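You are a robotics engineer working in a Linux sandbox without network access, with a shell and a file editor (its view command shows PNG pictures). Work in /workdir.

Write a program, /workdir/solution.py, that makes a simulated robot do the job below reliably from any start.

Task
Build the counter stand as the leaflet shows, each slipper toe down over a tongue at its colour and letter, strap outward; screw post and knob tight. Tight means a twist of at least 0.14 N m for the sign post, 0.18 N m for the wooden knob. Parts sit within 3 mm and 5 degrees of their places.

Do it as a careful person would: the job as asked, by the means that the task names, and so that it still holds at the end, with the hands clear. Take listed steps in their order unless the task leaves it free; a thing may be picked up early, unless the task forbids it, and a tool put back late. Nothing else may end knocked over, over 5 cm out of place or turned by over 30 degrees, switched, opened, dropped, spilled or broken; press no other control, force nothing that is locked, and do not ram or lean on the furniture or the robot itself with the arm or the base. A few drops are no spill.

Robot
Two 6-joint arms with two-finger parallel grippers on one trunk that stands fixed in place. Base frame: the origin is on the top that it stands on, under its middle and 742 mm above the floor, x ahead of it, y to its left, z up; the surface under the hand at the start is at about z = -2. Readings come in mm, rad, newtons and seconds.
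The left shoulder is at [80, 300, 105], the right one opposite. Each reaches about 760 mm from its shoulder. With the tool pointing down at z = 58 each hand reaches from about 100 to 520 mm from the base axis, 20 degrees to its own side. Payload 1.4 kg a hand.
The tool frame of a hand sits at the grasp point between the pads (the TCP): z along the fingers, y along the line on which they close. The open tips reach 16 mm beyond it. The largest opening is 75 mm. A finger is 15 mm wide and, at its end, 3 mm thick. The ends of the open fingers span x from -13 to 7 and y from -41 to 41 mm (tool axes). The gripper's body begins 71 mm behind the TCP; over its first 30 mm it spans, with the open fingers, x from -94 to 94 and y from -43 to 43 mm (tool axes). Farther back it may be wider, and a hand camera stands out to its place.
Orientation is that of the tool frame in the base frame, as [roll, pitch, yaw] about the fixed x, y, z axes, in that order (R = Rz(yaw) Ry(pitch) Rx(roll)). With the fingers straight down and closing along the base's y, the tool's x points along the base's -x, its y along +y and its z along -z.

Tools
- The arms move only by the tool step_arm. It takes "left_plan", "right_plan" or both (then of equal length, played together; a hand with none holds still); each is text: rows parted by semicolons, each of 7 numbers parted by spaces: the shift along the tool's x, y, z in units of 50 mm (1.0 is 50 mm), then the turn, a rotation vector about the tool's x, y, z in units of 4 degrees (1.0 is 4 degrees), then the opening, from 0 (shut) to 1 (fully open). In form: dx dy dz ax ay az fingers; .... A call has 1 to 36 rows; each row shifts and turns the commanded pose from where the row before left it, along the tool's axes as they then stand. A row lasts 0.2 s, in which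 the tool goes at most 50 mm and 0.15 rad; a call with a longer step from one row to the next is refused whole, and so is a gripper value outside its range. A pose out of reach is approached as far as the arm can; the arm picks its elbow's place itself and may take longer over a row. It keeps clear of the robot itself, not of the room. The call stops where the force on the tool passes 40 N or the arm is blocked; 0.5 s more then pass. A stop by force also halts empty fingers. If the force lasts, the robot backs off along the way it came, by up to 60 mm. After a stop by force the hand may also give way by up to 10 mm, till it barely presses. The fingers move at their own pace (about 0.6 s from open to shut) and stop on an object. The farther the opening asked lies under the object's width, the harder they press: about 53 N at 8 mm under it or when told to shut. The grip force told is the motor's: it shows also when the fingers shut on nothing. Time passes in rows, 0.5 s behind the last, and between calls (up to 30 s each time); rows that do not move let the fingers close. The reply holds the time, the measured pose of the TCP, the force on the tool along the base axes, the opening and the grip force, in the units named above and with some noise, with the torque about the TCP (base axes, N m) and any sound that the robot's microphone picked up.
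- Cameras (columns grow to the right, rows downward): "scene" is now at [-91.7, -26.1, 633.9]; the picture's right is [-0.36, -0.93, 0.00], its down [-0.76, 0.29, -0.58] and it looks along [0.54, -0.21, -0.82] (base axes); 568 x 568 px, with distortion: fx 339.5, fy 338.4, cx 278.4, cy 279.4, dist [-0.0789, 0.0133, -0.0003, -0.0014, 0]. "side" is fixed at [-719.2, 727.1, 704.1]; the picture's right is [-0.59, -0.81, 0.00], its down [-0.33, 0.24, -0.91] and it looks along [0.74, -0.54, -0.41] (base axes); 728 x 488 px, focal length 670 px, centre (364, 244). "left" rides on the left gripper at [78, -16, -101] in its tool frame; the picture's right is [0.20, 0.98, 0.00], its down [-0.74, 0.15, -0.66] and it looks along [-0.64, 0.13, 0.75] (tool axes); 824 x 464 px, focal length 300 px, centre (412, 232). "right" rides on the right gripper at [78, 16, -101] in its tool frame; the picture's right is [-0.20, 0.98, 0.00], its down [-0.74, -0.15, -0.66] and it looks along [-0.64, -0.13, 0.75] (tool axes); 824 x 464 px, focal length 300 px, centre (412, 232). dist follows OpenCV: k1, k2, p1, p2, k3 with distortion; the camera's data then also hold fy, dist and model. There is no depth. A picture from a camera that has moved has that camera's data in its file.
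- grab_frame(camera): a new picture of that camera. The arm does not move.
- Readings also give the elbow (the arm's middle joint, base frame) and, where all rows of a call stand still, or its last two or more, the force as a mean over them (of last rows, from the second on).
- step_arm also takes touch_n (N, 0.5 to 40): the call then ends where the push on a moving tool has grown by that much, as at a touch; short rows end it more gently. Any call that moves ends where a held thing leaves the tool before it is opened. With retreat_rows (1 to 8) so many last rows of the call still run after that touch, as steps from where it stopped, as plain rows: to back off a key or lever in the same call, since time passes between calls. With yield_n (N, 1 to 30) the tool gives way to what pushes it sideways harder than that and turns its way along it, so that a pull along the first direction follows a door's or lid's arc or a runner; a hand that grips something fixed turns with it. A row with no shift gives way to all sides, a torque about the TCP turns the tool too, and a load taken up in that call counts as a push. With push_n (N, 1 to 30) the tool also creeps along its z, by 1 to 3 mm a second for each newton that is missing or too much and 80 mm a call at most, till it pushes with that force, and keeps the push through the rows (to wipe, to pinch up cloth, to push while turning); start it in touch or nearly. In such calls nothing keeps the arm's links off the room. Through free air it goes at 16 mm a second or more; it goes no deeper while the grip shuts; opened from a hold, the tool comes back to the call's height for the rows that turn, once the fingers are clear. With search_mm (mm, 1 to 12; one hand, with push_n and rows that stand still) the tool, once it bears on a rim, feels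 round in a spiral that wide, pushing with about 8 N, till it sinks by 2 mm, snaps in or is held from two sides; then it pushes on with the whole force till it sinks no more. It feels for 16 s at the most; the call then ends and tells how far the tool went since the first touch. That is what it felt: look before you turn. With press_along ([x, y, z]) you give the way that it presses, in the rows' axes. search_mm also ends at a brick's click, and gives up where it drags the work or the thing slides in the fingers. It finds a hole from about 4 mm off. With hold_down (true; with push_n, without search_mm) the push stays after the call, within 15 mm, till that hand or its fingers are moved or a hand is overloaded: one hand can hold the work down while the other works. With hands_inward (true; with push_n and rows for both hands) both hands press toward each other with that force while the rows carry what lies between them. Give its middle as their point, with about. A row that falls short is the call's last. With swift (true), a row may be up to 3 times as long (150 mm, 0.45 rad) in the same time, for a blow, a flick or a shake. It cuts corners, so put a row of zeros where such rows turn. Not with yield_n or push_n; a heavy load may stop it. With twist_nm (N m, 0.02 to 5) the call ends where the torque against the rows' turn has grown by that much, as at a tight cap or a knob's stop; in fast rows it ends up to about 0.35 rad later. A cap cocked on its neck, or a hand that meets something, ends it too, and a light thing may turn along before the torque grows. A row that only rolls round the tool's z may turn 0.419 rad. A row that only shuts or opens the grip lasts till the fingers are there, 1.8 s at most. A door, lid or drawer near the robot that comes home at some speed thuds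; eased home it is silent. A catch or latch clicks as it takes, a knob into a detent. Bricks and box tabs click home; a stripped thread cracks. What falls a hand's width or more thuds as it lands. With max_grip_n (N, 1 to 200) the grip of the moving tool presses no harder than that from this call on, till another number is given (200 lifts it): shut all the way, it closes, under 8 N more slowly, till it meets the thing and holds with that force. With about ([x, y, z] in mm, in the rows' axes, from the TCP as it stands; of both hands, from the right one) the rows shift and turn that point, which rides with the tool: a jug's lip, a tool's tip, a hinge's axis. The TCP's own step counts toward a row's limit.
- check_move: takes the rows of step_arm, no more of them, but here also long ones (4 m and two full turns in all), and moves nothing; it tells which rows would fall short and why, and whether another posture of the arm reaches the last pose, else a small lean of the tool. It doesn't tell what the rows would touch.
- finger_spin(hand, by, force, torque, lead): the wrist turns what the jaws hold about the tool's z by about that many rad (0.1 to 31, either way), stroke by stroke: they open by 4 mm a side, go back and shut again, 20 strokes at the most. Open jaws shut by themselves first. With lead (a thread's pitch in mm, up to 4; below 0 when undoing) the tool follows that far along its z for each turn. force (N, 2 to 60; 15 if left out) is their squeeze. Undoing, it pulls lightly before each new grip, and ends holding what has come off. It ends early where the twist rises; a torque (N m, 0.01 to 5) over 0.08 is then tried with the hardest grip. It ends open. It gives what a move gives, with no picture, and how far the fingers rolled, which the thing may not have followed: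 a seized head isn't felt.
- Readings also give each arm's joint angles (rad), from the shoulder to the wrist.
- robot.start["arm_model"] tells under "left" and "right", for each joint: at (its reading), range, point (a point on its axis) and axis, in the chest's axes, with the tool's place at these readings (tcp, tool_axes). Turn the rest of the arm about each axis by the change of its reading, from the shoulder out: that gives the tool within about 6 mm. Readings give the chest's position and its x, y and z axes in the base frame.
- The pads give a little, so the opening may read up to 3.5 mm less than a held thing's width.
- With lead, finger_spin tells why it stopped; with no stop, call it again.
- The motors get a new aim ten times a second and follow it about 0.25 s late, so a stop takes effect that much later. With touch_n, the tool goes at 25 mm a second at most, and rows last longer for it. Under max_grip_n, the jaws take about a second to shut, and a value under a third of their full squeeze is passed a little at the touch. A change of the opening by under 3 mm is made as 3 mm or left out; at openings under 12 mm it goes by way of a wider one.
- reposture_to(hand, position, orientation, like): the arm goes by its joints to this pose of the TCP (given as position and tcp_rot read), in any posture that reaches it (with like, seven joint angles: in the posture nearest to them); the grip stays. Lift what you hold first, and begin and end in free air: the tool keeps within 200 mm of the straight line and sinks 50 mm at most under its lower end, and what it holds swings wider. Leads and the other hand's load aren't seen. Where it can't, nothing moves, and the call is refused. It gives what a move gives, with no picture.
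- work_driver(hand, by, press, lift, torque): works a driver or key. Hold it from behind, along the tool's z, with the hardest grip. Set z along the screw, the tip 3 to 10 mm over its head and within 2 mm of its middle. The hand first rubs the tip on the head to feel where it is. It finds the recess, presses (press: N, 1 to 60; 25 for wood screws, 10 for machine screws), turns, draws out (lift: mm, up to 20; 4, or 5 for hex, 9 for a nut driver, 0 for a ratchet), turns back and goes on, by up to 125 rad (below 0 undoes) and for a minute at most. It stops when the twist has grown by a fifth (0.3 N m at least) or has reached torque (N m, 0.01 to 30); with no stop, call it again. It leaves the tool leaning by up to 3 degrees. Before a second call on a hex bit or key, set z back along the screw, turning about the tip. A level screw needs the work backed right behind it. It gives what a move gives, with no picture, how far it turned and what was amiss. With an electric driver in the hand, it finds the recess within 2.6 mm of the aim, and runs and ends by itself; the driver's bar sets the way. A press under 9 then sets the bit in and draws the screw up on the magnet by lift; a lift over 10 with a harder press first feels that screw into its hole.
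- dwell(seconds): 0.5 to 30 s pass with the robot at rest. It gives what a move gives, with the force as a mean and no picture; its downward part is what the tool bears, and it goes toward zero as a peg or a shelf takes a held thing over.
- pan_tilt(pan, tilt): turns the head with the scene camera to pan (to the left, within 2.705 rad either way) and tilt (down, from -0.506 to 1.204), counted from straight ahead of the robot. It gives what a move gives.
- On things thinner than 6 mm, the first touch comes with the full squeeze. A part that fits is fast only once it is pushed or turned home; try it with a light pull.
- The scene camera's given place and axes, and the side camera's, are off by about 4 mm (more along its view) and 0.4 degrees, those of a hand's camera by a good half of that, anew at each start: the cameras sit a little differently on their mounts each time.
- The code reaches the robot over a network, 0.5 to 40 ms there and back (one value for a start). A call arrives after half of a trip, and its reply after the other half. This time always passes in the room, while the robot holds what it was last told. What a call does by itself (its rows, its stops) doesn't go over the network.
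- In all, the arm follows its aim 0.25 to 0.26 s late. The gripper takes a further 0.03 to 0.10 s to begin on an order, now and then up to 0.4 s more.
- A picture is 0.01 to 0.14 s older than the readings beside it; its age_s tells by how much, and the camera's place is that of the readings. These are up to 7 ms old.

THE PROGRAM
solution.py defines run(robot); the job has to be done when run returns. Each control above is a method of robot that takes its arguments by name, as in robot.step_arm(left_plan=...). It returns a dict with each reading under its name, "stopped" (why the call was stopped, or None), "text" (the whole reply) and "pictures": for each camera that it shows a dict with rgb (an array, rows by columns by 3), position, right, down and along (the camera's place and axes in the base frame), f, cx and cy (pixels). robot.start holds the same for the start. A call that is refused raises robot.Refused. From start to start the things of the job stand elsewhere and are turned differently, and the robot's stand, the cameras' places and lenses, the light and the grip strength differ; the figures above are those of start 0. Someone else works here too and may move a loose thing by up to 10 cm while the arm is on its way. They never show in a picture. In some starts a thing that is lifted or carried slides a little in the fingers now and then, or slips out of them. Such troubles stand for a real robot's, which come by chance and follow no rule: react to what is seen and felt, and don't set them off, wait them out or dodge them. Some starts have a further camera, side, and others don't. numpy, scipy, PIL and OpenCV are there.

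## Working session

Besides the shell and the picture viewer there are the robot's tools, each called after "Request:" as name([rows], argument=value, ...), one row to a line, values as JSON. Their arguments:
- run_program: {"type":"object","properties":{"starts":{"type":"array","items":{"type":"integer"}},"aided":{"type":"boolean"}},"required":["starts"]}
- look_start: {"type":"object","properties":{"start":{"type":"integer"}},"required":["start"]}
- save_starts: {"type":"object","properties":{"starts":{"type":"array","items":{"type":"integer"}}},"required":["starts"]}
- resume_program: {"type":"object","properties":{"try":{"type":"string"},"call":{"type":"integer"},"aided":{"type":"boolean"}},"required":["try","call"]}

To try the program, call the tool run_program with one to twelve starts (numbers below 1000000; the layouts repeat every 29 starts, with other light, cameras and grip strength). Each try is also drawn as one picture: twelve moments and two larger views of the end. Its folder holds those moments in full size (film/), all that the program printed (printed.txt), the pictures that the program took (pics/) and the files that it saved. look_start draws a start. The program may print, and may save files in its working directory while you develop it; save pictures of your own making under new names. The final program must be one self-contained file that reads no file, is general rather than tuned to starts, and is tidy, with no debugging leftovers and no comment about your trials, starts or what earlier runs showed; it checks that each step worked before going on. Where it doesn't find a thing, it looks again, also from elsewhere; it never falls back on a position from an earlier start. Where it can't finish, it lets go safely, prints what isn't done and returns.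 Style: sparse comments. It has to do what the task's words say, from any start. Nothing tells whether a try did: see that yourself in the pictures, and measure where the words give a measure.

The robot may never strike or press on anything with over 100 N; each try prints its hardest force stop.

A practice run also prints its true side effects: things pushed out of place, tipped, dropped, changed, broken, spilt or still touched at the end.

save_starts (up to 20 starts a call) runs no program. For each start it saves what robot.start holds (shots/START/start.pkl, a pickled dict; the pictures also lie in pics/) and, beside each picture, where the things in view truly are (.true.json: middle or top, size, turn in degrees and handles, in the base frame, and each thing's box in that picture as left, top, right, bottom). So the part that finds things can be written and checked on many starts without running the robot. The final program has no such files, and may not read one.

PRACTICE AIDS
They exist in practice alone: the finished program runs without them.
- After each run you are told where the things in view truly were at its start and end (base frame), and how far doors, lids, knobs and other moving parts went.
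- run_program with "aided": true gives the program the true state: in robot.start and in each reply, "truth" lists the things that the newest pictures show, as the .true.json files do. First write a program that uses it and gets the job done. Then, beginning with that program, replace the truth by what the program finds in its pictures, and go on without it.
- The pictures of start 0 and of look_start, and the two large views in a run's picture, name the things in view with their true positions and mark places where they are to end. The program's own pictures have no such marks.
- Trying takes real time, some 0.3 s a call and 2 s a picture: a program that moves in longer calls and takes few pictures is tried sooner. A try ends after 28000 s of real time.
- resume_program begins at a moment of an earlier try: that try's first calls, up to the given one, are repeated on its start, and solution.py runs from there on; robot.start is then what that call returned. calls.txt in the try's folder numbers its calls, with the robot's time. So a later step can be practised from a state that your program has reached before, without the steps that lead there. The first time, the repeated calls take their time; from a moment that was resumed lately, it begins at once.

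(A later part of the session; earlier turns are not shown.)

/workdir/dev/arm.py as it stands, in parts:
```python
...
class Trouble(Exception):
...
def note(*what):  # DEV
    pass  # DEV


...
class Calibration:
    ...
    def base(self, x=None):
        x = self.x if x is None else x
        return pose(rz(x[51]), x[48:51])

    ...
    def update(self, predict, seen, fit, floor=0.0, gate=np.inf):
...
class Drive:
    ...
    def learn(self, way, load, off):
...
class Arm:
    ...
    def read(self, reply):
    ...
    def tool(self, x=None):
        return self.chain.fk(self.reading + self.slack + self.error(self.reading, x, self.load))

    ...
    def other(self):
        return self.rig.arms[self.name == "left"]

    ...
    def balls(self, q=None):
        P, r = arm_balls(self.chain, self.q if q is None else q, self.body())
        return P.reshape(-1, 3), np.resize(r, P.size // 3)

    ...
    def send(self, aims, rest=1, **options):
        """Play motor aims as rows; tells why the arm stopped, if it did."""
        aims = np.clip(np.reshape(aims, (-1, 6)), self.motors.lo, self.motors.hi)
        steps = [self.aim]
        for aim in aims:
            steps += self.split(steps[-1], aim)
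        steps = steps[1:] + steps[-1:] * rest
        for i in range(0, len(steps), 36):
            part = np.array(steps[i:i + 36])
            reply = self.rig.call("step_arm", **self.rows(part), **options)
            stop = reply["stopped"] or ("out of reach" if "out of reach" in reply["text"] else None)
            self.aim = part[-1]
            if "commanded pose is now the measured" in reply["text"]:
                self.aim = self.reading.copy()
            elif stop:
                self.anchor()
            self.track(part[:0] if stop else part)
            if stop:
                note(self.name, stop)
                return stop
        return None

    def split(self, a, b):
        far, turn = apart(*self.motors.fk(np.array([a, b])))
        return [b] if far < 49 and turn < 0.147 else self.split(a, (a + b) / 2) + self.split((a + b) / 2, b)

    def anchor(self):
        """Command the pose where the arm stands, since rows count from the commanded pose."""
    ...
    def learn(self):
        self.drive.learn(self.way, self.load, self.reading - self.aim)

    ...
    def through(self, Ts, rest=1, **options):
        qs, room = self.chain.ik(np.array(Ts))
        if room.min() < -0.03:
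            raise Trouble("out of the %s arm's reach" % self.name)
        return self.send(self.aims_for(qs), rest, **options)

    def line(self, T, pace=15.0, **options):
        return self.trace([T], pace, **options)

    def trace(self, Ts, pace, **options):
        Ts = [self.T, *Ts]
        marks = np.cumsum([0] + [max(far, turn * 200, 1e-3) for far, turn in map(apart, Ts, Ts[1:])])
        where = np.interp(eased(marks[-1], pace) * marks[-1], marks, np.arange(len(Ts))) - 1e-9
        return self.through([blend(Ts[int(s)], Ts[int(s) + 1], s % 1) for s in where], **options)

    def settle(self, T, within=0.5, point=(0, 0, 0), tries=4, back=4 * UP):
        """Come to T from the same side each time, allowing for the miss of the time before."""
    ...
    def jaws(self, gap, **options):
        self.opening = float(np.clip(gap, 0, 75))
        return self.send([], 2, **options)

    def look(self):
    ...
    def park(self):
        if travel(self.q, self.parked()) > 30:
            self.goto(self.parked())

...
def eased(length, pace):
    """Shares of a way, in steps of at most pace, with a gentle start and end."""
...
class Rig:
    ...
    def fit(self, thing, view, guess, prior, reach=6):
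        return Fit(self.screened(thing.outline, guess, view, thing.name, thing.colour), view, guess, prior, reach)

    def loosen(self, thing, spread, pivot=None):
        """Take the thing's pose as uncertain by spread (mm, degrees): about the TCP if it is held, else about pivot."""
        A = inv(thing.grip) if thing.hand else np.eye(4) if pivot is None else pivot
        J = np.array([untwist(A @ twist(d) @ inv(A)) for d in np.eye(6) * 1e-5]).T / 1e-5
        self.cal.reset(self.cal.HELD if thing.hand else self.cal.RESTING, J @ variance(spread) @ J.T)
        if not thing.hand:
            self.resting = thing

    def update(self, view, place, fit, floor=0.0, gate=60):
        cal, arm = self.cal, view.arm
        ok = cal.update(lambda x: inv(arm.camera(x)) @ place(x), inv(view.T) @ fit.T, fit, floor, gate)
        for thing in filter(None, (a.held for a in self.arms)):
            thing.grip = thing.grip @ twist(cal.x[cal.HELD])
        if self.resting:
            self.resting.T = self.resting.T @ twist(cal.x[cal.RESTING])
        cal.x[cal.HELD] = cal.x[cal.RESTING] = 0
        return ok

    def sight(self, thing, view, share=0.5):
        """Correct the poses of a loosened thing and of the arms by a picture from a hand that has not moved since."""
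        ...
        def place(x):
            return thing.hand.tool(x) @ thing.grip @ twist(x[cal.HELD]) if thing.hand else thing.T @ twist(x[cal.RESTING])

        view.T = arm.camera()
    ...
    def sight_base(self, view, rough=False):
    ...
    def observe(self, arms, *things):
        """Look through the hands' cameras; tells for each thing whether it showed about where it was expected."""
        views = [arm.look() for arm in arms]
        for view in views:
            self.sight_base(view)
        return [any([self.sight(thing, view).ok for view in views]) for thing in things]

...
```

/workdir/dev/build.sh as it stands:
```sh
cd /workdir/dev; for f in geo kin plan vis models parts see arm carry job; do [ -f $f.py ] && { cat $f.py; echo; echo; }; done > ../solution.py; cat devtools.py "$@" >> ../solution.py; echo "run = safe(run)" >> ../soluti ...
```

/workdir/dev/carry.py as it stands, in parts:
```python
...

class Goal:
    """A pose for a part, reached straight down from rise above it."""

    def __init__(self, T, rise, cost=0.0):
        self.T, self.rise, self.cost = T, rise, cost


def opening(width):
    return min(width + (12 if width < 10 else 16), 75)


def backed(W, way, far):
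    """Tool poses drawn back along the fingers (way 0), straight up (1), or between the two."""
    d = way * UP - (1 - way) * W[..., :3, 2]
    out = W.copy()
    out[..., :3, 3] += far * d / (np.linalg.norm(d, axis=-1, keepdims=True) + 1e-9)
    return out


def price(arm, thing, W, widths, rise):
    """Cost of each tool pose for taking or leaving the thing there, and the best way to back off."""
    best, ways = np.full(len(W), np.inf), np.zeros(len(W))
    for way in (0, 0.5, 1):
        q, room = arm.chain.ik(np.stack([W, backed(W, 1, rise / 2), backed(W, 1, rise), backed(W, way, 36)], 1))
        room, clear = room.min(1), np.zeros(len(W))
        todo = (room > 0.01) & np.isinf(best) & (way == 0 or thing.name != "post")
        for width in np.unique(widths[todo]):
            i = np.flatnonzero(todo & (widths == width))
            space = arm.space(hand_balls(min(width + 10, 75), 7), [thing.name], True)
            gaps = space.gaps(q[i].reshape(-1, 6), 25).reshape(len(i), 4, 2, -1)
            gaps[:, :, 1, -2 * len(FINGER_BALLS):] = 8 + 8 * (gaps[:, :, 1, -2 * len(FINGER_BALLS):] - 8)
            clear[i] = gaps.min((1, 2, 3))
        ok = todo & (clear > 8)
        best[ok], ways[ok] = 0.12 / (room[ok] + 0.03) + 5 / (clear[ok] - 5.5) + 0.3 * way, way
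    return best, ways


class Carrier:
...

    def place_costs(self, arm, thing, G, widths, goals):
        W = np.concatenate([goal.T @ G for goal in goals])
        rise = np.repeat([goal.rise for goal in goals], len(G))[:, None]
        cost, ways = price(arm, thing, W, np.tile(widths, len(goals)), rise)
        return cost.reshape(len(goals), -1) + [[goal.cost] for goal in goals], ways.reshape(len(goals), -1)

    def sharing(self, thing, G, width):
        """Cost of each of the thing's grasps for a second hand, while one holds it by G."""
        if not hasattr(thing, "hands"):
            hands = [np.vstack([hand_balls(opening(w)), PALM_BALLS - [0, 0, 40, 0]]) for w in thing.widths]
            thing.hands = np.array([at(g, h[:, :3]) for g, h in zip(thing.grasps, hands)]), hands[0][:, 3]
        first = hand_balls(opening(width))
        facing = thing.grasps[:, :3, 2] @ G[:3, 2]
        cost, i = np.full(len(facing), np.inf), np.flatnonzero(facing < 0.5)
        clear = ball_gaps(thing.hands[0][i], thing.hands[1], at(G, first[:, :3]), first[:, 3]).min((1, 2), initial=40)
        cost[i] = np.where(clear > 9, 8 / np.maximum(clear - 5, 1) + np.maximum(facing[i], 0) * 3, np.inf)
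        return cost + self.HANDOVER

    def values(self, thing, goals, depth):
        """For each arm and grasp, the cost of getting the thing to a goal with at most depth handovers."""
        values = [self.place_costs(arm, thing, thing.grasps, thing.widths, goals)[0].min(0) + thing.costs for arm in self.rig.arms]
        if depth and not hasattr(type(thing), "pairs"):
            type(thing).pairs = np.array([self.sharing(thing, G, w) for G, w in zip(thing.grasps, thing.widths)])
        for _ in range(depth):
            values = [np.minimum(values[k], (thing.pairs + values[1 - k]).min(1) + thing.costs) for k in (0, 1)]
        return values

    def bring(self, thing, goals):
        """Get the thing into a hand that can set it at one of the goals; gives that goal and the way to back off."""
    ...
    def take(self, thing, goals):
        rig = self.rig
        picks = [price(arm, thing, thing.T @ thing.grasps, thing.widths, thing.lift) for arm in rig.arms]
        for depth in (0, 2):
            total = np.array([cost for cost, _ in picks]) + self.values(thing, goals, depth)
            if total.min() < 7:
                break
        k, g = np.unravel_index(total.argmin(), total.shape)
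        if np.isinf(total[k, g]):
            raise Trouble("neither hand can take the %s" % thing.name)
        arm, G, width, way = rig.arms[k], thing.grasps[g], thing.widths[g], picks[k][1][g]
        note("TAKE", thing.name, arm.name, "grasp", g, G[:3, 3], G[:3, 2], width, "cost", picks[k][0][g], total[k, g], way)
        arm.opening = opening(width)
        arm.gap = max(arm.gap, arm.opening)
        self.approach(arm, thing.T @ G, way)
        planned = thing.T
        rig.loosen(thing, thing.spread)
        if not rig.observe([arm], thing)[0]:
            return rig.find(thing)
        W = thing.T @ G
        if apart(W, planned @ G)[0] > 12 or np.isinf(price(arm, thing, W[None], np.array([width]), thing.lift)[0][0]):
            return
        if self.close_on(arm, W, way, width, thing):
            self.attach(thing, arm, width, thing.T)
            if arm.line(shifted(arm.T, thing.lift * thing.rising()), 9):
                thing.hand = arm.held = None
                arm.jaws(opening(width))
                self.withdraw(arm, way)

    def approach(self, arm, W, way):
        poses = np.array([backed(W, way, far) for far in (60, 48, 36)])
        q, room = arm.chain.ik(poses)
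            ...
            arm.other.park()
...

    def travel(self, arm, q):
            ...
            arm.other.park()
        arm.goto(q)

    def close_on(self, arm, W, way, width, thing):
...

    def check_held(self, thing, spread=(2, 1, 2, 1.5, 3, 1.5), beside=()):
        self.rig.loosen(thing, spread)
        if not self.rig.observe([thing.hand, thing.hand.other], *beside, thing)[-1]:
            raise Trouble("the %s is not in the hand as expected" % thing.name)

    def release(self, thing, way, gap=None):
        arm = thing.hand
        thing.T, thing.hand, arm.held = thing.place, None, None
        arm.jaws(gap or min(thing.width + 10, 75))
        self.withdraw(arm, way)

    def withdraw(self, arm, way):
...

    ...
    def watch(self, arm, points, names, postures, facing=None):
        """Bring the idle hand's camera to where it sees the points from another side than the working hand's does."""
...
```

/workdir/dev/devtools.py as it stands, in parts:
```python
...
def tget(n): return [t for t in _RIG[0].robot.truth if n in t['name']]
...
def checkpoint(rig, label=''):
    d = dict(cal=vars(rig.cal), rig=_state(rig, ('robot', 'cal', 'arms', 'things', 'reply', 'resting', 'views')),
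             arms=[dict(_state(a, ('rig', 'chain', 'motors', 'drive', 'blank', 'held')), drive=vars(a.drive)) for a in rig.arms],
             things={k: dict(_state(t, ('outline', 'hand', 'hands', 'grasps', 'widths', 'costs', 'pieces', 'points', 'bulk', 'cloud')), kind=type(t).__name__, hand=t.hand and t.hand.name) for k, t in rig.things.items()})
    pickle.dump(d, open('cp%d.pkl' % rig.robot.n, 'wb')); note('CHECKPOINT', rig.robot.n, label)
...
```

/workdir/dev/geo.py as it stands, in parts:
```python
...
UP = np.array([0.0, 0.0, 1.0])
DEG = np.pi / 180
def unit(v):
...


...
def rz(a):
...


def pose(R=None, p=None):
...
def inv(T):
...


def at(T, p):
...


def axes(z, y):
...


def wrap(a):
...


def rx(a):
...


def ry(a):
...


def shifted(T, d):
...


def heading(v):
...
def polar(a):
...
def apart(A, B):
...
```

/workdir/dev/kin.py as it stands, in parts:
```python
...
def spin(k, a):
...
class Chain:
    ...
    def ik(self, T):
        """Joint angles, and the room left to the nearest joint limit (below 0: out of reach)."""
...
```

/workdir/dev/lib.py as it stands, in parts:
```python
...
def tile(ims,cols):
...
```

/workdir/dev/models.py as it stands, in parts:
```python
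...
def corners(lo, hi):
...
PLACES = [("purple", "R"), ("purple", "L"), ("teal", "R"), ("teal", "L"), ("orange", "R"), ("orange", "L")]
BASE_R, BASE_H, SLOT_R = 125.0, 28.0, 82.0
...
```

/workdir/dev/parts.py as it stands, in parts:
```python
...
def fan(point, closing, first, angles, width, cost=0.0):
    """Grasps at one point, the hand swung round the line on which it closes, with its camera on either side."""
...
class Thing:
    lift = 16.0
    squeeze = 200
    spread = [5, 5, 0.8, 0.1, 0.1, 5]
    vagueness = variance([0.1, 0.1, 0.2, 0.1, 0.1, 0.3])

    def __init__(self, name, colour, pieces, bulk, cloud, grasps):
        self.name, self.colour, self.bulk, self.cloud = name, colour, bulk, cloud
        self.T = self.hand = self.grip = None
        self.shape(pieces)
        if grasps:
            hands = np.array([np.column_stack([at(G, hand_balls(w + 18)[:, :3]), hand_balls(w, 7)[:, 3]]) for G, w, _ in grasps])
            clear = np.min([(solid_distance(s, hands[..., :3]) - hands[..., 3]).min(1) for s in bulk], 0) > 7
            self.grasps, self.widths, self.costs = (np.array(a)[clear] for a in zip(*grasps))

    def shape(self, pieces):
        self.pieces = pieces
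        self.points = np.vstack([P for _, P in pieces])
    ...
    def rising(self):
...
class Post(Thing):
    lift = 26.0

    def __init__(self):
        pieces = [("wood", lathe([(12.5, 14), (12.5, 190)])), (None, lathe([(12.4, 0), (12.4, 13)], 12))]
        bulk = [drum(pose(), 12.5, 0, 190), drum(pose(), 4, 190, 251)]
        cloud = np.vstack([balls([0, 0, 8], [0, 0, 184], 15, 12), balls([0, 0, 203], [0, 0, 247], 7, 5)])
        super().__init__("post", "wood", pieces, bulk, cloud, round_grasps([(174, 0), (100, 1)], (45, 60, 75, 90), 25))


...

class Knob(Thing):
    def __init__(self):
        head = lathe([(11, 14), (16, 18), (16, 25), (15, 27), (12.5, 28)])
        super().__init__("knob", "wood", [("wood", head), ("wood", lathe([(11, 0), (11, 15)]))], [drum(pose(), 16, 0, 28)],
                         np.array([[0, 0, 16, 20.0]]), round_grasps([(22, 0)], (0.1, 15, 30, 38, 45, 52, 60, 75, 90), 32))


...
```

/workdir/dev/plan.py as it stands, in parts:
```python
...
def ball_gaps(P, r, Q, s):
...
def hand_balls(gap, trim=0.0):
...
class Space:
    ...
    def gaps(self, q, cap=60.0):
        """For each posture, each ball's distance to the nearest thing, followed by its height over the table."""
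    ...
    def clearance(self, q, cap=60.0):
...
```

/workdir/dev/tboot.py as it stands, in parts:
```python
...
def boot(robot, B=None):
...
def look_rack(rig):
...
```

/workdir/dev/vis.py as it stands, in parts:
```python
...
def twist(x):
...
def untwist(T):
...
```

```bash
cd /workdir/dev
cat > job.py <<'EOF'
# The leaflet's steps.

class Job(Carrier):
    def stand(self, k=0, r=0.0, z=0.0, turn=0.0):
        return self.rig.cal.base() @ pose(rz((60 * k + turn) * DEG), polar(60 * k * DEG) * r + z * UP)

    def hover(self, thing, goals, lo, hi, target=None):
        """Hold the thing over one of the goals with both cameras on it; lo and hi bound the part of it that matters."""
        for _ in range(3):
            goal, way = self.bring(thing, goals)
            arm = thing.hand
            low = goal.T @ inv(thing.grip)
            q = arm.chain.ik(np.array([shifted(low, goal.rise * UP), low, backed(low, way, 50)]))[0]
            self.travel(arm, q[0])
            self.watch(arm, at(thing.place, corners(lo, hi)), [thing.name, target and target.name], q)
            self.check_held(thing, beside=target)
            if self.place_costs(arm, thing, inv(thing.grip)[None], np.array([thing.width]), [goal], 2)[0][0, 0] < 20:
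                return Goal(goal.T, goal.rise, base=self.rig.cal.base, since=goal.since), way
        raise Trouble("the %s keeps shifting in the fingers" % thing.name)

    def move(self, thing, poses, pace):
        thing.hand.trace([T @ inv(thing.grip) for T in poses], pace)

    def mount(self, thing, T, spread, pivot=None):
        """Measure where a part has come to rest on the stand."""
        thing.T, thing.mounted = T, True
        self.rig.loosen(thing, spread, pivot)
        if not self.rig.observe(self.rig.arms, thing)[0] and not self.inspect(thing):
            thing.mounted, thing.lost = False, True
            raise Trouble("the %s did not stay in its place" % thing.name)
        note("MOUNTED", thing.name, untwist(inv(T) @ thing.T) * [1, 1, 1, 57, 57, 57])

    def set_tongue(self, tongue, k):
        goals = [self.goal(self.stand(k, SLOT_R, -17, turn), 38) for turn in (90, -90)]
        goal, way = self.hover(tongue, goals, [-18, 0, -18], [18, 0, 50])
        arm = tongue.hand
        for attempt in range(10):
            mouth = shifted(goal.T, 17 * UP)
            self.move(tongue, [shifted(mouth, 9 * UP)], 5)
            arm.learn()
            self.check_held(tongue, STEADY)
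            self.slot_in(tongue, shifted(goal.T, 17 * UP), attempt)
            note("slot", attempt, offset(tongue, mouth))
            if offset(tongue, mouth)[2] < -6:
                self.move(tongue, [shifted(mouth, -22 * UP)], 3)
                if offset(tongue, mouth)[2] < -13:
                    break
        else:
            raise Trouble("the %s does not go into its slot" % tongue.name)
        self.release(tongue, way)
        self.mount(tongue, shifted(goal.T, -5 * UP), [0.3, 0.3, 3, 2, 1, 0.7], pose(p=[0, 0, 11]))
        self.rig.free_slots.remove(k)

    def slot_in(self, tongue, mouth, attempt):
        """Drag one corner across the slot till it drops in, slide it to the slot's end and set the tongue upright."""
        arm, options = tongue.hand, []
        space = arm.space(hand_balls(arm.gap))
        for size in (1, 0.6, 0.25):
            for u, v in ((1, 1), (-1, -1), (1, -1), (-1, 1)):
                corner = pose(p=[18 * u, 0, 0])
                way = [mouth @ pose(p=[x * u, y * v, z]) @ corner @ pose(ry(tilt * u * size * DEG) @ rx(-lean * v * size * DEG)) @ inv(corner)
                       for x, y, z, tilt, lean in ((-6, -5, 4, 9, 6), (-6, -4, -5, 9, 6), (-6, 4, -6, 9, 6), (2, -1, -7, 9, 0),
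                                                   (3, 0, -7, 0, 0), (0, 0, -12, 0, 0))]
                q, room = arm.chain.ik(np.array(way) @ inv(tongue.grip))
                if room.min() > -0.01 and space.clearance(q, 10).min() > 4:
                    options.append(way)
            if options:
                break
        way = options[attempt % len(options)] if options else [shifted(mouth, z * UP) for z in (4, 0, -6, -12)]
        for part, pace in ((way[:2], 3), (way[2:3], 1.1), (way[3:], 2.2)):
            self.move(tongue, part, pace)

    def hang_slipper(self, slipper, k):
        rig = self.rig
        tongue = min((t for t in rig.things.values() if isinstance(t, Tongue)), key=lambda t: apart(t.T, self.stand(k, SLOT_R))[0])
        upright = pose(axes([1, 0, 0], -UP))
        goals = [self.goal(self.stand(k, 62, 82 + early) @ upright, 114 - early, cost)
                 for early, cost in ((0, 0), (15, 1.5), (30, 3), (45, 4.5))]
        rig.loosen(tongue, [0.2, 0.2, 0.3, 1.5, 0.5, 0.3], pose(p=[0, 0, 11]))
        goal, way = self.hover(slipper, goals, [-25, 20, 10], [25, 125, 25], tongue)
        arm = slipper.hand

        def over(height, gap, lean=0.0):
            tip = at(inv(self.stand(k)), at(tongue.T, [0, 0, 122])) - [SLOT_R, 0, 100]
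            toe = self.stand(k, SLOT_R, height) @ pose(ry(lean * DEG), tip * np.clip(height / 70, 0, 1))
            return toe @ pose(p=[-gap, 0, 82]) @ upright

        for _ in range(5):
            self.move(slipper, [over(110, 25)], 4)
            arm.learn()
            self.check_held(slipper, STEADY, tongue)
            self.move(slipper, [over(103, 25), over(91, 25), over(83, 19), over(58, 19.5)], 2.5)
            miss = offset(slipper, over(58, 19.5))
            note("threading", miss, arm.force)
            self.check_held(slipper, STEADY, tongue)
            miss = at(inv(over(58, 19.5)), at(slipper.place, [0, 57, 20])) - [0, 57, 20]
            note("threaded", miss)
            if miss[1] > -8 and abs(miss[2]) < 7:
                break
            arm.line(shifted(arm.T, (50 + miss[1]) * UP), 5)
        else:
            raise Trouble("the %s does not go over its tongue" % slipper.name)
        height = 114 - goal.rise
        self.move(slipper, [over((58 + height) / 2, 20, 1), over(height + 1, 20, 2)], 4)
        note("lowered", offset(slipper, over(0, 20)), arm.force)
        self.release(slipper, way)
        self.mount(slipper, over(0, 20, 2), [2, 2, 2, 4, 3, 4], pose(p=[0, 65, 15]))

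    def seat(self, thing, goal, top, target=None):
        """Set the hole in the thing's underside over the pin that ends top above the goal."""
        arm = thing.hand
        for _ in range(8):
            self.move(thing, [shifted(goal.T, (top + 7) * UP)], 4)
            arm.learn()
            self.check_held(thing, STEADY, target)
            tip = shifted(goal.T, top * UP)
            arm.settle(shifted(tip, 2.5 * UP) @ inv(thing.grip), 0.8, thing.grip[:3, 3], 3)
            lead = np.zeros(3)
            for _ in range(5):
                self.move(thing, [tip @ pose(p=lead - 6 * UP)], 1.3)
                miss = offset(thing, tip)
                note("seat", miss, lead, arm.force)
                if miss[2] < -2.5:
                    self.check_held(thing, STEADY, target)
                    note("seated?", offset(thing, shifted(goal.T, top * UP)))
                    if offset(thing, shifted(goal.T, top * UP))[2] < -2.5:
                        return
                    break
                lead = -unit(miss * [1, 1, 0] + 1e-6) * 2
        raise Trouble("the %s does not go onto its pin" % thing.name)

    def arc(self, arm, thing, A, G, gap):
        """The widest range of turns about the upright axis of A through which the arm can carry the grasp G."""
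        angles = np.arange(-360, 361, 6) * DEG
        turns = np.tile(np.eye(4), (len(angles), 1, 1))
        turns[:, :3, :3] = spin(2, angles)
        q, room = arm.chain.ik(A @ turns @ G)
        ok = room > 0.07
        if ok.any():
            ok[ok] = arm.space(hand_balls(gap, 9), [thing.name], True).clearance(q[ok], 14) > 12
        runs, count = ndimage.label(ok)
        span = angles[runs == 1 + np.argmax(np.bincount(runs)[1:])] if count else [0.0]
        return span[-1], span[0]

    def swing(self, arm, A, G, to, pace=0.135, **options):
        """Carry the grasp round the axis of A to that angle; tells why it stopped, and the angle reached."""
        def angle():
            return arm.turned + wrap(heading((inv(A) @ arm.T @ inv(G))[:3, 0]) - arm.turned)

        start = angle()
        stop = arm.through([A @ pose(rz(start + (to - start) * s)) @ G for s in eased(abs(to - start), pace)], **options)
        arm.turned = (start + to) / 2
        arm.turned = angle()
        return stop, arm.turned

    def make_room(self, arm, A, G, hi, lo):
        q = arm.chain.ik(np.array([A @ pose(rz(a)) @ G for a in np.linspace(hi, lo, 12)]))[0]
        if ball_gaps(*arm.balls(q), *arm.other.balls()).min() < 30:
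            arm.other.park()

    def start_thread(self, thing, top, target=None):
        """Set the thing on the threaded pin that ends at the height top and turn it till it holds."""
        goals = [self.goal(self.stand(z=top - 6, turn=a), 26, twist=70 * DEG) for a in range(0, 360, 15)]
        goal, way = self.hover(thing, goals, [-13, -13, -20 if target is None else -110], [13, 13, 60 if target is None else 28], target)
        arm = thing.hand
        for _ in range(4):
            self.seat(thing, goal, 6, target)
            G = inv(thing.grip)
            hi, lo = self.arc(arm, thing, goal.T, G, thing.width + 12)
            lo = -max((-lo) % (2 * np.pi) if (-lo) % (2 * np.pi) < hi - lo + 0.5 else 0, 60 * DEG)
            self.make_room(arm, goal.T, G, 0, lo)
            arm.turned = 0
            self.swing(arm, shifted(goal.T, -3 * UP), G, lo, 0.1)
            before = offset(thing, goal.T)[2]
            arm.line(shifted(arm.T, 8 * UP), 2)
            rose = offset(thing, goal.T)[2] - before
            note("thread", lo / DEG, before, rose, arm.force)
            if rose < 2.5:
                arm.anchor()
                self.release(thing, way, opening(thing.width))
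                thing.T, thing.mounted = self.stand(z=top - 7), True
                return
            self.swing(arm, goal.T, G, 0, 0.1)
        raise Trouble("the thread of the %s does not catch" % thing.name)

    def screw_tight(self, thing, home, height, torque):
        rig, width, A = self.rig, thing.widths[0], self.stand(z=home + 2)
        grasps = [G for G, _, _ in fan([0, 0, height], [0, 1, 0], -UP, thing.swings, width)]
        options = [(arm, G, *self.arc(arm, thing, A, G, width + 18)) for arm in rig.arms for G in grasps]
        arm, G, hi, lo = max(options, key=lambda o: o[2] - o[3])
        note("SCREW", arm.name, G[:3, 2], hi / DEG, lo / DEG)
        if hi - lo < 25 * DEG:
            raise Trouble("no room to turn the %s" % thing.name)
        self.make_room(arm, A, G, hi, lo)
        arm.opening, arm.turned = width + 18, (hi + lo) / 2
        self.approach(arm, A @ pose(rz(arm.turned)) @ G, 0)
        rig.loosen(thing, [0.2, 0.2, 2, 0.1, 0.1, 0.1])
        rig.observe([arm], thing)
        arm.line(A @ pose(rz(arm.turned)) @ G, 10)
        start, total, stops = at(inv(self.stand()), thing.T[:3, 3])[2], 0.0, 0
        while stops < 2:
            if total > 12 * 2 * np.pi:
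                raise Trouble("the %s does not get tight" % thing.name)
            A = self.stand(z=max(home, start - total * 1.25 / (2 * np.pi)))
            self.swing(arm, A, G, hi)
            arm.learn()
            arm.jaws(0, max_grip_n=200)
            stop, reached = self.swing(arm, A, G, lo, twist_nm=torque)
            total += max(hi - reached, 0.3)
            stops = stops + 1 if stop and (not stops or hi - reached < 30 * DEG) else 0
            note("stroke", total / 2 / np.pi, stop, (hi - reached) / DEG, arm.gap, arm.torque, arm.force)
            arm.jaws(width + 18)
        thing.T = self.stand(z=home)
        self.swing(arm, A, G, (hi + lo) / 2)
        self.withdraw(arm, 0)
        self.mount(thing, thing.T, [0.2, 0.2, 2, 0.1, 0.1, 0.1])

    def set_sign(self, sign, post):
        goals = [self.goal(self.stand(z=192, turn=a), 76, 0 if a % 180 == 0 else 1.5) for a in range(0, 360, 30)]
        self.rig.loosen(post, [0.1] * 3 + [0.03] * 3)
        goal, way = self.hover(sign, goals, [-40, -10, -110], [40, 10, 50], post)
        self.seat(sign, goal, 59, post)
        for _ in range(4):
            self.move(sign, [shifted(goal.T, -2 * UP)], 4)
            note("sign down", offset(sign, goal.T), sign.hand.force)
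            if offset(sign, goal.T)[2] < 3:
                break
        self.release(sign, way)
        self.mount(sign, shifted(goal.T, -2 * UP), [0.5, 0.5, 3, 0.5, 0.5, 4])

    def align_sign(self, sign):
        rig = self.rig
        for _ in range(8):
            off = wrap(2 * heading((inv(self.stand()) @ sign.T)[:3, 0])) / 2
            note("sign off", off / DEG)
            if abs(off) < 1.5 * DEG:
                return
            for share in (1, 0.5, 0.25):
                stages = [sign.T @ pose(rz(-off * share * s)) for s in (0, 0.5, 1)]
                prices = [[price(arm, sign, T @ sign.grasps, sign.widths, 0) for T in stages] for arm in rig.arms]
                total = np.array([sum(cost for cost, _ in p) for p in prices]) + sign.costs + np.where(sign.widths > 30, np.inf, 0)
                if np.isfinite(total.min()):
                    break
            else:
                break
            k, g = np.unravel_index(total.argmin(), total.shape)
            arm, G = rig.arms[k], sign.grasps[g]
            arm.opening = opening(20)
            self.approach(arm, sign.T @ G, prices[k][0][1][g])
            rig.observe([arm], sign)
            A = sign.T
            if self.close_on(arm, A @ G, prices[k][0][1][g], 20, sign):
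                arm.turned = 0
                sign.T = A @ pose(rz(self.swing(arm, A, G, -off * share, 0.06)[1]))
                arm.jaws(opening(20))
                self.withdraw(arm, prices[k][2][1][g])
            self.mount(sign, sign.T, [0.5, 0.5, 1, 0.5, 0.5, 4])
        raise Trouble("the sign is not square to its place")
EOF
python3 - <<'EOF'
s=open('carry.py').read()
a=s.index("class Goal:"); b=s.index("def opening(")
s=s[:a]+'''STEADY = (0.6, 0.2, 0.6, 0.4, 1.5, 0.4)


class Goal:
    """A pose on the stand, reached straight down from rise above it, with room for a clockwise twist there."""

    def __init__(self, base, T, rise, cost, twist):
        self.base, self.local, self.rise, self.cost, self.twist = base, inv(base()) @ T, rise, cost, twist

    @property
    def T(self):
        return self.base() @ self.local


def offset(thing, T):
    return at(inv(T), thing.place[:3, 3])


'''+s[b:]
s=s.replace("def price(arm, thing, W, widths, rise):","def price(arm, thing, W, widths, rise, lenient=0):")
s=s.replace("room, clear = room.min(1), np.zeros(len(W))","room, clear = room.min(1) + 0.012 * lenient, np.zeros(len(W))")
s=s.replace("clear[i] = gaps.min((1, 2, 3))","clear[i] = gaps.min((1, 2, 3)) + lenient")
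a=s.index("    def place_costs("); b=s.index("    def sharing(")
s=s[:a]+'''    def goal(self, T, rise, cost=0.0, twist=0.0):
        return Goal(self.rig.cal.base, T, rise, cost, twist)

    def place_costs(self, arm, thing, G, widths, goals, lenient=0):
        W = np.concatenate([goal.T @ G for goal in goals])
        rise, widths = np.repeat([goal.rise for goal in goals], len(G))[:, None], np.tile(widths, len(goals))
        cost, ways = price(arm, thing, W, widths, rise, lenient)
        for share, forfeit in ((0.5, np.inf), (1, 3), (1.5, 1), (2, 0.5)) if goals[0].twist else ():
            ok = np.isfinite(cost)
            W = np.concatenate([goal.T @ pose(rz(-goal.twist * share)) @ G for goal in goals])
            cost[ok] += np.where(np.isinf(price(arm, thing, W[ok], widths[ok], 0, lenient)[0]), forfeit, 0)
        return cost.reshape(len(goals), -1) + [[goal.cost] for goal in goals], ways.reshape(len(goals), -1)

'''+s[b:]
s=s.replace('''        values = [self.place_costs(arm, thing, thing.grasps, thing.widths, goals)[0].min(0) + thing.costs for arm in self.rig.arms]
''','''        some, like = thing.kinds
        values = [self.place_costs(arm, thing, thing.grasps[some], thing.widths[some], goals)[0].min(0)[like] + thing.costs
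                  for arm in self.rig.arms]
''')
a=s.index("    def check_held("); b=s.index("    def release(")
s=s[:a]+'''    def check_held(self, thing, spread=(2, 1, 2, 1.5, 3, 1.5), beside=None):
        rig = self.rig
        views = [thing.hand.look(), thing.hand.other.look()]
        for view in views:
            rig.sight_base(view)
            if beside:
                rig.sight(beside, view)
        for spread in (spread, (6, 1, 6, 3, 10, 3)):
            rig.loosen(thing, spread)
            fits = [rig.sight(thing, view) for view in views]
            if any(fit.ok for fit in fits) and all(fit.ok or fit.shown < 30 for fit in fits):
                return
        if not any(fit.ok for fit in fits):
            raise Trouble("the %s is not in the hand as expected" % thing.name)

    def inspect(self, thing):
        return False

'''+s[b:]
s=s.replace('''            if arm.line(shifted(arm.T, thing.lift * thing.rising()), 9):
                thing.hand = arm.held = None
                arm.jaws(opening(width))
                self.withdraw(arm, way)
''','''            arm.line(shifted(arm.T, thing.lift * thing.rising()), 9)
''')
open('carry.py','w').write(s)
s=open('job.py').read()
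s=s.replace("return Goal(goal.T, goal.rise, base=self.rig.cal.base, since=goal.since), way","return goal, way")
open('job.py','w').write(s)
s=open('parts.py').read()
s=s.replace("        self.T = self.hand = self.grip = None\n","        self.T = self.hand = self.grip = None\n        self.mounted = self.lost = False\n")
s=s.replace('''(np.array(a)[clear] for a in zip(*grasps))
''','''(np.array(a)[clear] for a in zip(*grasps))
            traits = self.grasps[:, 2] if self.swings else self.grasps.reshape(-1, 16)
            self.kinds = np.unique(traits.round(3) + 0.0, return_index=True, return_inverse=True, axis=0)[1:]
''')
s=s.replace("    squeeze = 200\n","    squeeze = 200\n    swings = ()\n")
s=s.replace("    lift = 26.0\n","    lift = 26.0\n    swings = (45, 60, 75, 90)\n").replace("(100, 1)], (45, 60, 75, 90), 25)","(100, 1)], self.swings, 25)")
s=s.replace("class Knob(Thing):\n","class Knob(Thing):\n    swings = (0.1, 15, 30, 38, 45, 52, 60, 75, 90)\n\n").replace("[(22, 0)], (0.1, 15, 30, 38, 45, 52, 60, 75, 90), 32)","[(22, 0)], self.swings, 32)")
open('parts.py','w').write(s)
s=open('arm.py').read()
s=s.replace('''                note(self.name, stop)
''','''                note(self.name, stop)
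                if self.held and "left the tool" in stop:
                    self.lose()
''')
s=s.replace('''    def split(self''','''    def lose(self):
        thing, self.held = self.held, None
        thing.T, thing.hand, thing.lost = thing.place, None, True
        raise Trouble("the %s slipped out of the fingers" % thing.name)

    def split(self''')
s=s.replace('''        cal, arm = self.cal, view.arm
        ok = cal.update(''','''        cal, arm, before = self.cal, view.arm, inv(self.cal.base())
        ok = cal.update(''')
s=s.replace('''        if self.resting:
''','''        for thing in self.things.values():
            if thing.mounted:
                thing.T = cal.base() @ before @ thing.T
        if self.resting:
''')
s=s.replace('''            return thing.hand.tool(x) @ thing.grip @ twist(x[cal.HELD]) if thing.hand else thing.T @ twist(x[cal.RESTING])
''','''            if thing.hand:
                return thing.hand.tool(x) @ thing.grip @ twist(x[cal.HELD])
            return (cal.base(x) @ inv(cal.base()) @ thing.T if thing.mounted else thing.T) @ twist(x[cal.RESTING])
''')
open('arm.py','w').write(s)
s=open('devtools.py').read()
s=s.replace("'bulk', 'cloud')","'bulk', 'cloud', 'kinds')")
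open('devtools.py','w').write(s)
EOF
cat > t10.py <<'EOF'
def true(rig, key, near=None):
    robot = rig.robot; robot.grab_frame(camera='scene')
    for t in tget(key):
        p = at(inv(rig.B0), t['centre'])
        if np.hypot(*p[:2]) < 130: note('TRUE', t['name'], 'r', np.hypot(*p[:2]), 'ang', heading(p) / DEG % 360, 'z', p[2], 'yaw', (t['yaw'] - heading(rig.B0[:3, 0]) / DEG) % 360, 'tilt', t['tilt'])
def run(robot):
    rig = boot(robot); look_rack(rig); job = Job(rig); checkpoint(rig, 'boot')
    th = rig.things
    for i, k in enumerate(sorted(range(6), key=lambda k: -job.stand(k, 82)[0, 3])):
        rig.tag = 'tongue %d' % i; job.set_tongue(th[rig.tag], k)
    true(rig, 'tongue')
    for k in (4, 5, 0, 1, 2, 3):
        rig.tag = ' '.join(PLACES[k]); checkpoint(rig, rig.tag); job.hang_slipper(th[rig.tag], k); true(rig, th[rig.tag].key)
    rig.tag = 'post'; checkpoint(rig, 'post')
    job.start_thread(th['post'], 12); job.screw_tight(th['post'], 0, 174, .2); true(rig, 'post')
    rig.tag = 'sign'; checkpoint(rig, 'sign')
    job.set_sign(th['sign'], th['post']); job.align_sign(th['sign']); true(rig, 'stand sign')
    rig.tag = 'knob'; checkpoint(rig, 'knob')
    rig.loosen(th['sign'], [.3, .3, .3, .1, .1, 1])
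    job.start_thread(th['knob'], 251, th['sign']); job.screw_tight(th['knob'], 240, 22, .24); true(rig, 'knob'); true(rig, 'sign')
EOF
sh build.sh tboot.py t10.py
```

```text
(no output)
```

Request:
run_program(starts=[6,18], aided=true)

```text
start 6: the program ran to its end; ended at 514 s after 273 calls; force stops 0; side effects: none; picture: runs/014_start6/film.png
truly, at the start (base frame, mm): stand base middle [376.0, 105.0, 20.0], turned -90.0 degrees; small orange right-foot slipper middle [366.0, -208.0, 24.0], turned 2.0 degrees; small orange left-foot slipper middle [490.0, 437.0, 24.0], turned -176.0 degrees; small purple right-foot slipper middle [194.0, 447.0, 24.0], turned 89.0 degrees; small purple left-foot slipper middle [509.0, -249.0, 24.0], turned -13.0 degrees; small teal right-foot slipper middle [90.0, -116.0, 24.0], turned -83.0 degrees; small teal left-foot slipper middle [350.0, 491.0, 24.0], turned 169.0 degrees; wooden tongue middle [283.0, 288.0, 66.0], turned -90.0 degrees; wooden tongue middle [317.0, 287.0, 66.0], turned -90.0 degrees; wooden tongue middle [357.0, 287.0, 66.0], turned -90.0 degrees; wooden tongue middle [403.0, 287.0, 66.0], turned -90.0 degrees; wooden tongue middle [443.0, 287.0, 66.0], turned -90.0 degrees; wooden tongue middle [477.0, 286.0, 66.0], turned -90.0 degrees; stand sign middle [612.0, -95.0, 25.0], turned -109.0 degrees; sign post middle [581.0, 29.0, 139.0], turned -117.0 degrees; wooden knob middle [181.0, -25.0, 14.0], turned 99.0 degrees
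truly, at the end (base frame, mm): stand base middle [376.0, 105.0, 20.0], turned -90.0 degrees; small orange right-foot slipper middle [365.0, -225.0, 24.0], turned 2.0 degrees; small orange left-foot slipper middle [490.0, 437.0, 24.0], turned -176.0 degrees; small purple right-foot slipper middle [194.0, 447.0, 24.0], turned 89.0 degrees; small purple left-foot slipper middle [525.0, -158.0, 24.0], turned -14.0 degrees; small teal right-foot slipper middle [90.0, -116.0, 24.0], turned -83.0 degrees; small teal left-foot slipper middle [350.0, 491.0, 24.0], turned 169.0 degrees; wooden tongue middle [447.0, 146.0, 67.0], turned -60.0 degrees; wooden tongue middle [447.0, 64.0, 67.0], turned -121.0 degrees; wooden tongue middle [376.0, 187.0, 67.0], turned -180.0 degrees; wooden tongue middle [376.0, 23.0, 67.0], turned 179.0 degrees; wooden tongue middle [305.0, 146.0, 67.0], turned -121.0 degrees; wooden tongue middle [303.0, 63.0, 67.0], turned -60.0 degrees; stand sign middle [612.0, -95.0, 25.0], turned -109.0 degrees; sign post middle [581.0, 29.0, 139.0], turned -118.0 degrees; wooden knob middle [181.0, -25.0, 14.0], turned 99.0 degrees
CRASH 5, 125, 25], tongue)
                ~~~~~~~~~~^^^^^^^^^^^^^^^^^^^^^^^^^^^^^^^^^^^^^^^^^^^^^^^^^^^^^^
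  File "solution.py", line 1566, in hover
    goal, way = self.bring(thing, goals)
                ~~~~~~~~~~^^^^^^^^^^^^^^
  File "solution.py", line 1395, in bring
    raise Trouble("no way to bring the %s to its place" % thing.name)
<run_path>.Trouble: no way to bring the orange R to its place

start 18: the program ran to its end; ended at 521 s after 268 calls; force stops 0; side effects: none; picture: runs/014_start18/film.png
truly, at the start (base frame, mm): stand base middle [375.0, 205.0, 14.0], turned -98.0 degrees; small orange right-foot slipper middle [368.0, -142.0, 18.0], turned 6.0 degrees; small orange left-foot slipper middle [492.0, 510.0, 18.0], turned -178.0 degrees; small purple right-foot slipper middle [136.0, 597.0, 18.0], turned 3.0 degrees; small purple left-foot slipper middle [578.0, -195.0, 18.0], turned 92.0 degrees; small teal right-foot slipper middle [258.0, -113.0, 18.0], turned 1.0 degrees; small teal left-foot slipper middle [398.0, 581.0, 18.0], turned -180.0 degrees; wooden tongue middle [196.0, 446.0, 60.0], turned -100.0 degrees; wooden tongue middle [229.0, 440.0, 60.0], turned -100.0 degrees; wooden tongue middle [269.0, 433.0, 60.0], turned -100.0 degrees; wooden tongue middle [314.0, 425.0, 60.0], turned -100.0 degrees; wooden tongue middle [354.0, 418.0, 60.0], turned -100.0 degrees; wooden tongue middle [387.0, 412.0, 60.0], turned -100.0 degrees; stand sign middle [276.0, 16.0, 19.0], turned -177.0 degrees; sign post middle [580.0, 118.0, 133.0], turned -128.0 degrees; wooden knob middle [131.0, 55.0, 8.0], turned -2.0 degrees
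truly, at the end (base frame, mm): stand base middle [375.0, 205.0, 14.0], turned -98.0 degrees; small orange right-foot slipper middle [376.0, -154.0, 18.0], turned 4.0 degrees; small orange left-foot slipper middle [492.0, 510.0, 18.0], turned -178.0 degrees; small purple right-foot slipper middle [136.0, 597.0, 18.0], turned 3.0 degrees; small purple left-foot slipper middle [578.0, -195.0, 18.0], turned 92.0 degrees; small teal right-foot slipper middle [258.0, -113.0, 18.0], turned 1.0 degrees; small teal left-foot slipper middle [398.0, 581.0, 18.0], turned -180.0 degrees; wooden tongue middle [451.0, 235.0, 61.0], turned -69.0 degrees; wooden tongue middle [439.0, 155.0, 61.0], turned -128.0 degrees; wooden tongue middle [387.0, 286.0, 61.0], turned 172.0 degrees; wooden tongue middle [364.0, 124.0, 61.0], turned 172.0 degrees; wooden tongue middle [312.0, 255.0, 61.0], turned -129.0 degrees; wooden tongue middle [299.0, 175.0, 61.0], turned -68.0 degrees; stand sign middle [276.0, 16.0, 19.0], turned -177.0 degrees; sign post middle [580.0, 118.0, 133.0], turned -128.0 degrees; wooden knob middle [131.0, 55.0, 8.0], turned -2.0 degrees
CRASH 5, 125, 25], tongue)
                ~~~~~~~~~~^^^^^^^^^^^^^^^^^^^^^^^^^^^^^^^^^^^^^^^^^^^^^^^^^^^^^^
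  File "solution.py", line 1566, in hover
    goal, way = self.bring(thing, goals)
                ~~~~~~~~~~^^^^^^^^^^^^^^
  File "solution.py", line 1395, in bring
    raise Trouble("no way to bring the %s to its place" % thing.name)
<run_path>.Trouble: no way to bring the orange R to its place
```

```bash
cd /workdir/runs; for r in 014*; do echo $r; grep -v " pic \| base \| sight \| settle " $r/log.txt | cut -c1-170 | sed -n '/CHECKPOINT/,$p' | grep -v "^   *File\|^    " | tail -42; done
```

```text
014_start18
 264.4 bring tongue 3 left 0.39
 273.3 watch 901 323 2.02
 296.6 slot 0 [-0.7 -0.1 -11.1]
 301.8 MOUNTED tongue 3 [-0.17 -0.39 -0.02 0.15 0.02 -0.19]
 301.8 TAKE tongue 4 left grasp 82 [0.0 0.0 93.0] [0.00 0.64 -0.77] 36 cost 0.48 0.94 0.00
 312.9 closed 35.00 36 52.50 [-1.3 0.0 -2.4] [-0.89 0.04 -0.33 0.00 -0.02 -0.08]
 314.8 bring tongue 4 left 0.46
 318.7 watch 901 364 1.64
 340.7 slot 0 [-0.4 2.0 -10.6]
 346.3 MOUNTED tongue 4 [-0.5 -0.4 -0.5 -2.0 -0.2 0.4]
 346.3 TAKE tongue 5 left grasp 82 [0.0 0.0 93.0] [0.00 0.64 -0.77] 36 cost 0.40 0.89 0.00
 366.0 closed 35.00 36 52.90 [-0.2 0.5 -2.2] [-0.44 0.11 -0.23 -0.20 -0.05 -0.02]
 368.0 bring tongue 5 left 0.49
 372.6 watch 901 232 2.14
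 396.5 slot 0 [0.1 4.1 -0.5]
 413.8 slot 1 [6.6 7.6 -0.2]
 430.8 slot 2 [-0.7 0.4 -12.3]
 436.0 MOUNTED tongue 5 [-0.37 0.27 -0.45 0.04 -0.23 0.34]
 436.0 TRUE wooden tongue r 81.71 ang 119.54 z 39.00 yaw 29.00 tilt 0
 436.0 TRUE wooden tongue r 81.22 ang 60.00 z 39.00 yaw 330.00 tilt 0
 436.0 TRUE wooden tongue r 81.88 ang 179.57 z 39.00 yaw 270.00 tilt 0
 436.0 TRUE wooden tongue r 81.74 ang 0.27 z 39.00 yaw 270.00 tilt 0
 436.0 TRUE wooden tongue r 80.43 ang 239.56 z 39.00 yaw 329.00 tilt 2
 436.0 TRUE wooden tongue r 81.71 ang 299.54 z 39.00 yaw 30.00 tilt 0
 436.0 CHECKPOINT 213 orange R
 436.0 TAKE orange R left grasp 195 [0.4 30.9 17.9] [0.00 -0.34 -0.94] 64.00 cost 1.05 5.76 0.00
 454.6 closed 41.00 64.00 49.90 [1.4 -1.0 -0.7] [1.1 -0.1 0.1 -0.1 0.3 -0.2]
 457.9 TAKE orange R left grasp 195 [0.4 30.9 17.9] [0.00 -0.34 -0.94] 64.00 cost 0.70 5.41 0.00
 464.9 closed 41.00 64.00 51.80 [1.0 0.1 -2.2] [1.3 0.3 0.4 -0.3 0.3 -0.2]
 468.2 TAKE orange R left grasp 141 [0.4 -12.1 16.7] [0.00 -0.50 -0.87] 57.00 cost 0.88 5.29 0.00
 477.3 closed 38.20 57.00 46.80 [1.2 -0.3 -2.3] [-0.41 -0.44 -0.41 0.07 0.26 -0.27]
 480.6 TAKE orange R left grasp 141 [0.4 -12.1 16.7] [0.00 -0.50 -0.87] 57.00 cost 0.88 5.29 0.00
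 490.0 closed 37.80 57.00 50.50 [-1.2 0.5 -2.7] [-1.7 -0.6 0.1 -0.1 -0.2 -0.2]
 493.3 TAKE orange R left grasp 141 [0.4 -12.1 16.7] [0.00 -0.50 -0.87] 57.00 cost 0.91 5.32 0.00
 498.7 closed 37.50 57.00 51.70 [0.9 0.1 -1.7] [-3.1 2.3 -1.0 -0.5 -0.5 0.1]
 502.0 TAKE orange R left grasp 141 [0.4 -12.1 16.7] [0.00 -0.50 -0.87] 57.00 cost 0.84 5.25 0.00
 509.2 closed 37.50 57.00 51.70 [0.1 0.0 -2.3] [-2.1 0.7 0.9 -0.1 -0.4 0.0]
 512.5 TAKE orange R left grasp 141 [0.4 -12.1 16.7] [0.00 -0.50 -0.87] 57.00 cost 0.76 5.17 0.00
 518.1 closed 38.00 57.00 48.50 [-1.0 -0.1 -1.6] [-2.4 0.3 -1.4 -0.4 -0.2 0.0]
 521.4 Traceback (most recent call last):
<run_path>.Trouble: no way to bring the orange R to its place

014_start6
 257.6 bring tongue 3 left 0.66
 266.3 watch 901 383 1.77
 287.7 slot 0 [-0.4 0.4 -12.0]
 292.6 MOUNTED tongue 3 [0.01 0.08 0.08 0.30 0.05 0.50]
 292.6 TAKE tongue 4 left grasp 82 [0.0 0.0 93.0] [0.00 0.64 -0.77] 36 cost 0.47 0.90 0.00
 303.5 closed 35.10 36 51.80 [1.6 -0.8 -1.9] [0.13 0.93 -0.24 -0.11 -0.08 -0.11]
 305.4 bring tongue 4 left 0.43
 310.6 watch 901 310 1.65
 331.9 slot 0 [1.0 7.0 -0.3]
 348.2 slot 1 [0.6 0.3 -10.7]
 353.6 MOUNTED tongue 4 [0.06 0.02 -0.39 0.09 0.02 0.30]
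 353.6 TAKE tongue 5 left grasp 82 [0.0 0.0 93.0] [0.00 0.64 -0.77] 36 cost 0.37 1.30 0.00
 362.2 closed 35.10 36 52.30 [0.7 -0.4 -1.7] [-0.67 -0.31 -0.45 0.01 -0.18 -0.07]
 364.1 bring tongue 5 left 0.94
 376.4 watch 901 131 2.35
 400.0 slot 0 [0.8 -2.1 0.8]
 416.4 slot 1 [7.8 -0.8 1.7]
 432.8 slot 2 [1.3 -1.3 -12.5]
 437.9 MOUNTED tongue 5 [-0.1 0.6 0.1 2.6 -0.0 0.4]
 437.9 TRUE wooden tongue r 81.99 ang 120.00 z 39.00 yaw 30.00 tilt 0
 437.9 TRUE wooden tongue r 81.99 ang 60.00 z 39.00 yaw 329.00 tilt 0
 437.9 TRUE wooden tongue r 82.00 ang 180.00 z 39.00 yaw 270.00 tilt 0
 437.9 TRUE wooden tongue r 82.00 ang 0.00 z 39.00 yaw 269.00 tilt 0
 437.9 TRUE wooden tongue r 81.99 ang 240.00 z 39.00 yaw 329.00 tilt 0
 437.9 TRUE wooden tongue r 84.22 ang 299.91 z 39.00 yaw 30.00 tilt 3
 437.9 CHECKPOINT 219 orange R
 437.9 TAKE orange R right grasp 196 [0.4 30.9 17.9] [0.00 -0.34 -0.94] 64.00 cost 1.05 6.86 0.00
 458.8 closed 41.00 64.00 49.80 [0.1 1.4 -2.3] [0.5 1.2 0.1 -0.2 0.3 -0.0]
 462.0 TAKE orange R right grasp 196 [0.4 30.9 17.9] [0.00 -0.34 -0.94] 64.00 cost 1.29 7.10 0.00
 469.0 closed 41.30 64.00 46.40 [0.3 0.5 -2.5] [0.22 0.77 -0.47 0.00 0.23 -0.10]
 472.3 TAKE orange R right grasp 196 [0.4 30.9 17.9] [0.00 -0.34 -0.94] 64.00 cost 1.44 7.25 0.00
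 479.3 closed 41.00 64.00 49.40 [0.6 1.4 -2.3] [0.27 0.75 0.08 -0.29 0.32 -0.04]
 482.9 TAKE orange R right grasp 196 [0.4 30.9 17.9] [0.00 -0.34 -0.94] 64.00 cost 1.54 7.35 0.00
 489.9 closed 40.80 64.00 50.50 [-0.4 0.5 -2.6] [-0.11 -0.30 -0.34 0.01 0.09 0.13]
 493.2 TAKE orange R right grasp 196 [0.4 30.9 17.9] [0.00 -0.34 -0.94] 64.00 cost 1.72 7.53 0.00
 500.0 closed 40.80 64.00 50.30 [0.2 1.9 -2.2] [0.6 1.9 0.3 -0.3 0.3 -0.1]
 503.2 TAKE orange R right grasp 196 [0.4 30.9 17.9] [0.00 -0.34 -0.94] 64.00 cost 1.97 7.78 0.00
 509.8 closed 41.00 64.00 49.00 [0.3 1.3 -1.3] [-0.17 -0.50 -0.78 0.10 0.11 -0.04]
 513.1 TAKE orange R right grasp 196 [0.4 30.9 17.9] [0.00 -0.34 -0.94] 64.00 cost 2.33 8.14 0.00
 514.1 Traceback (most recent call last):
<run_path>.Trouble: no way to bring the orange R to its place
```

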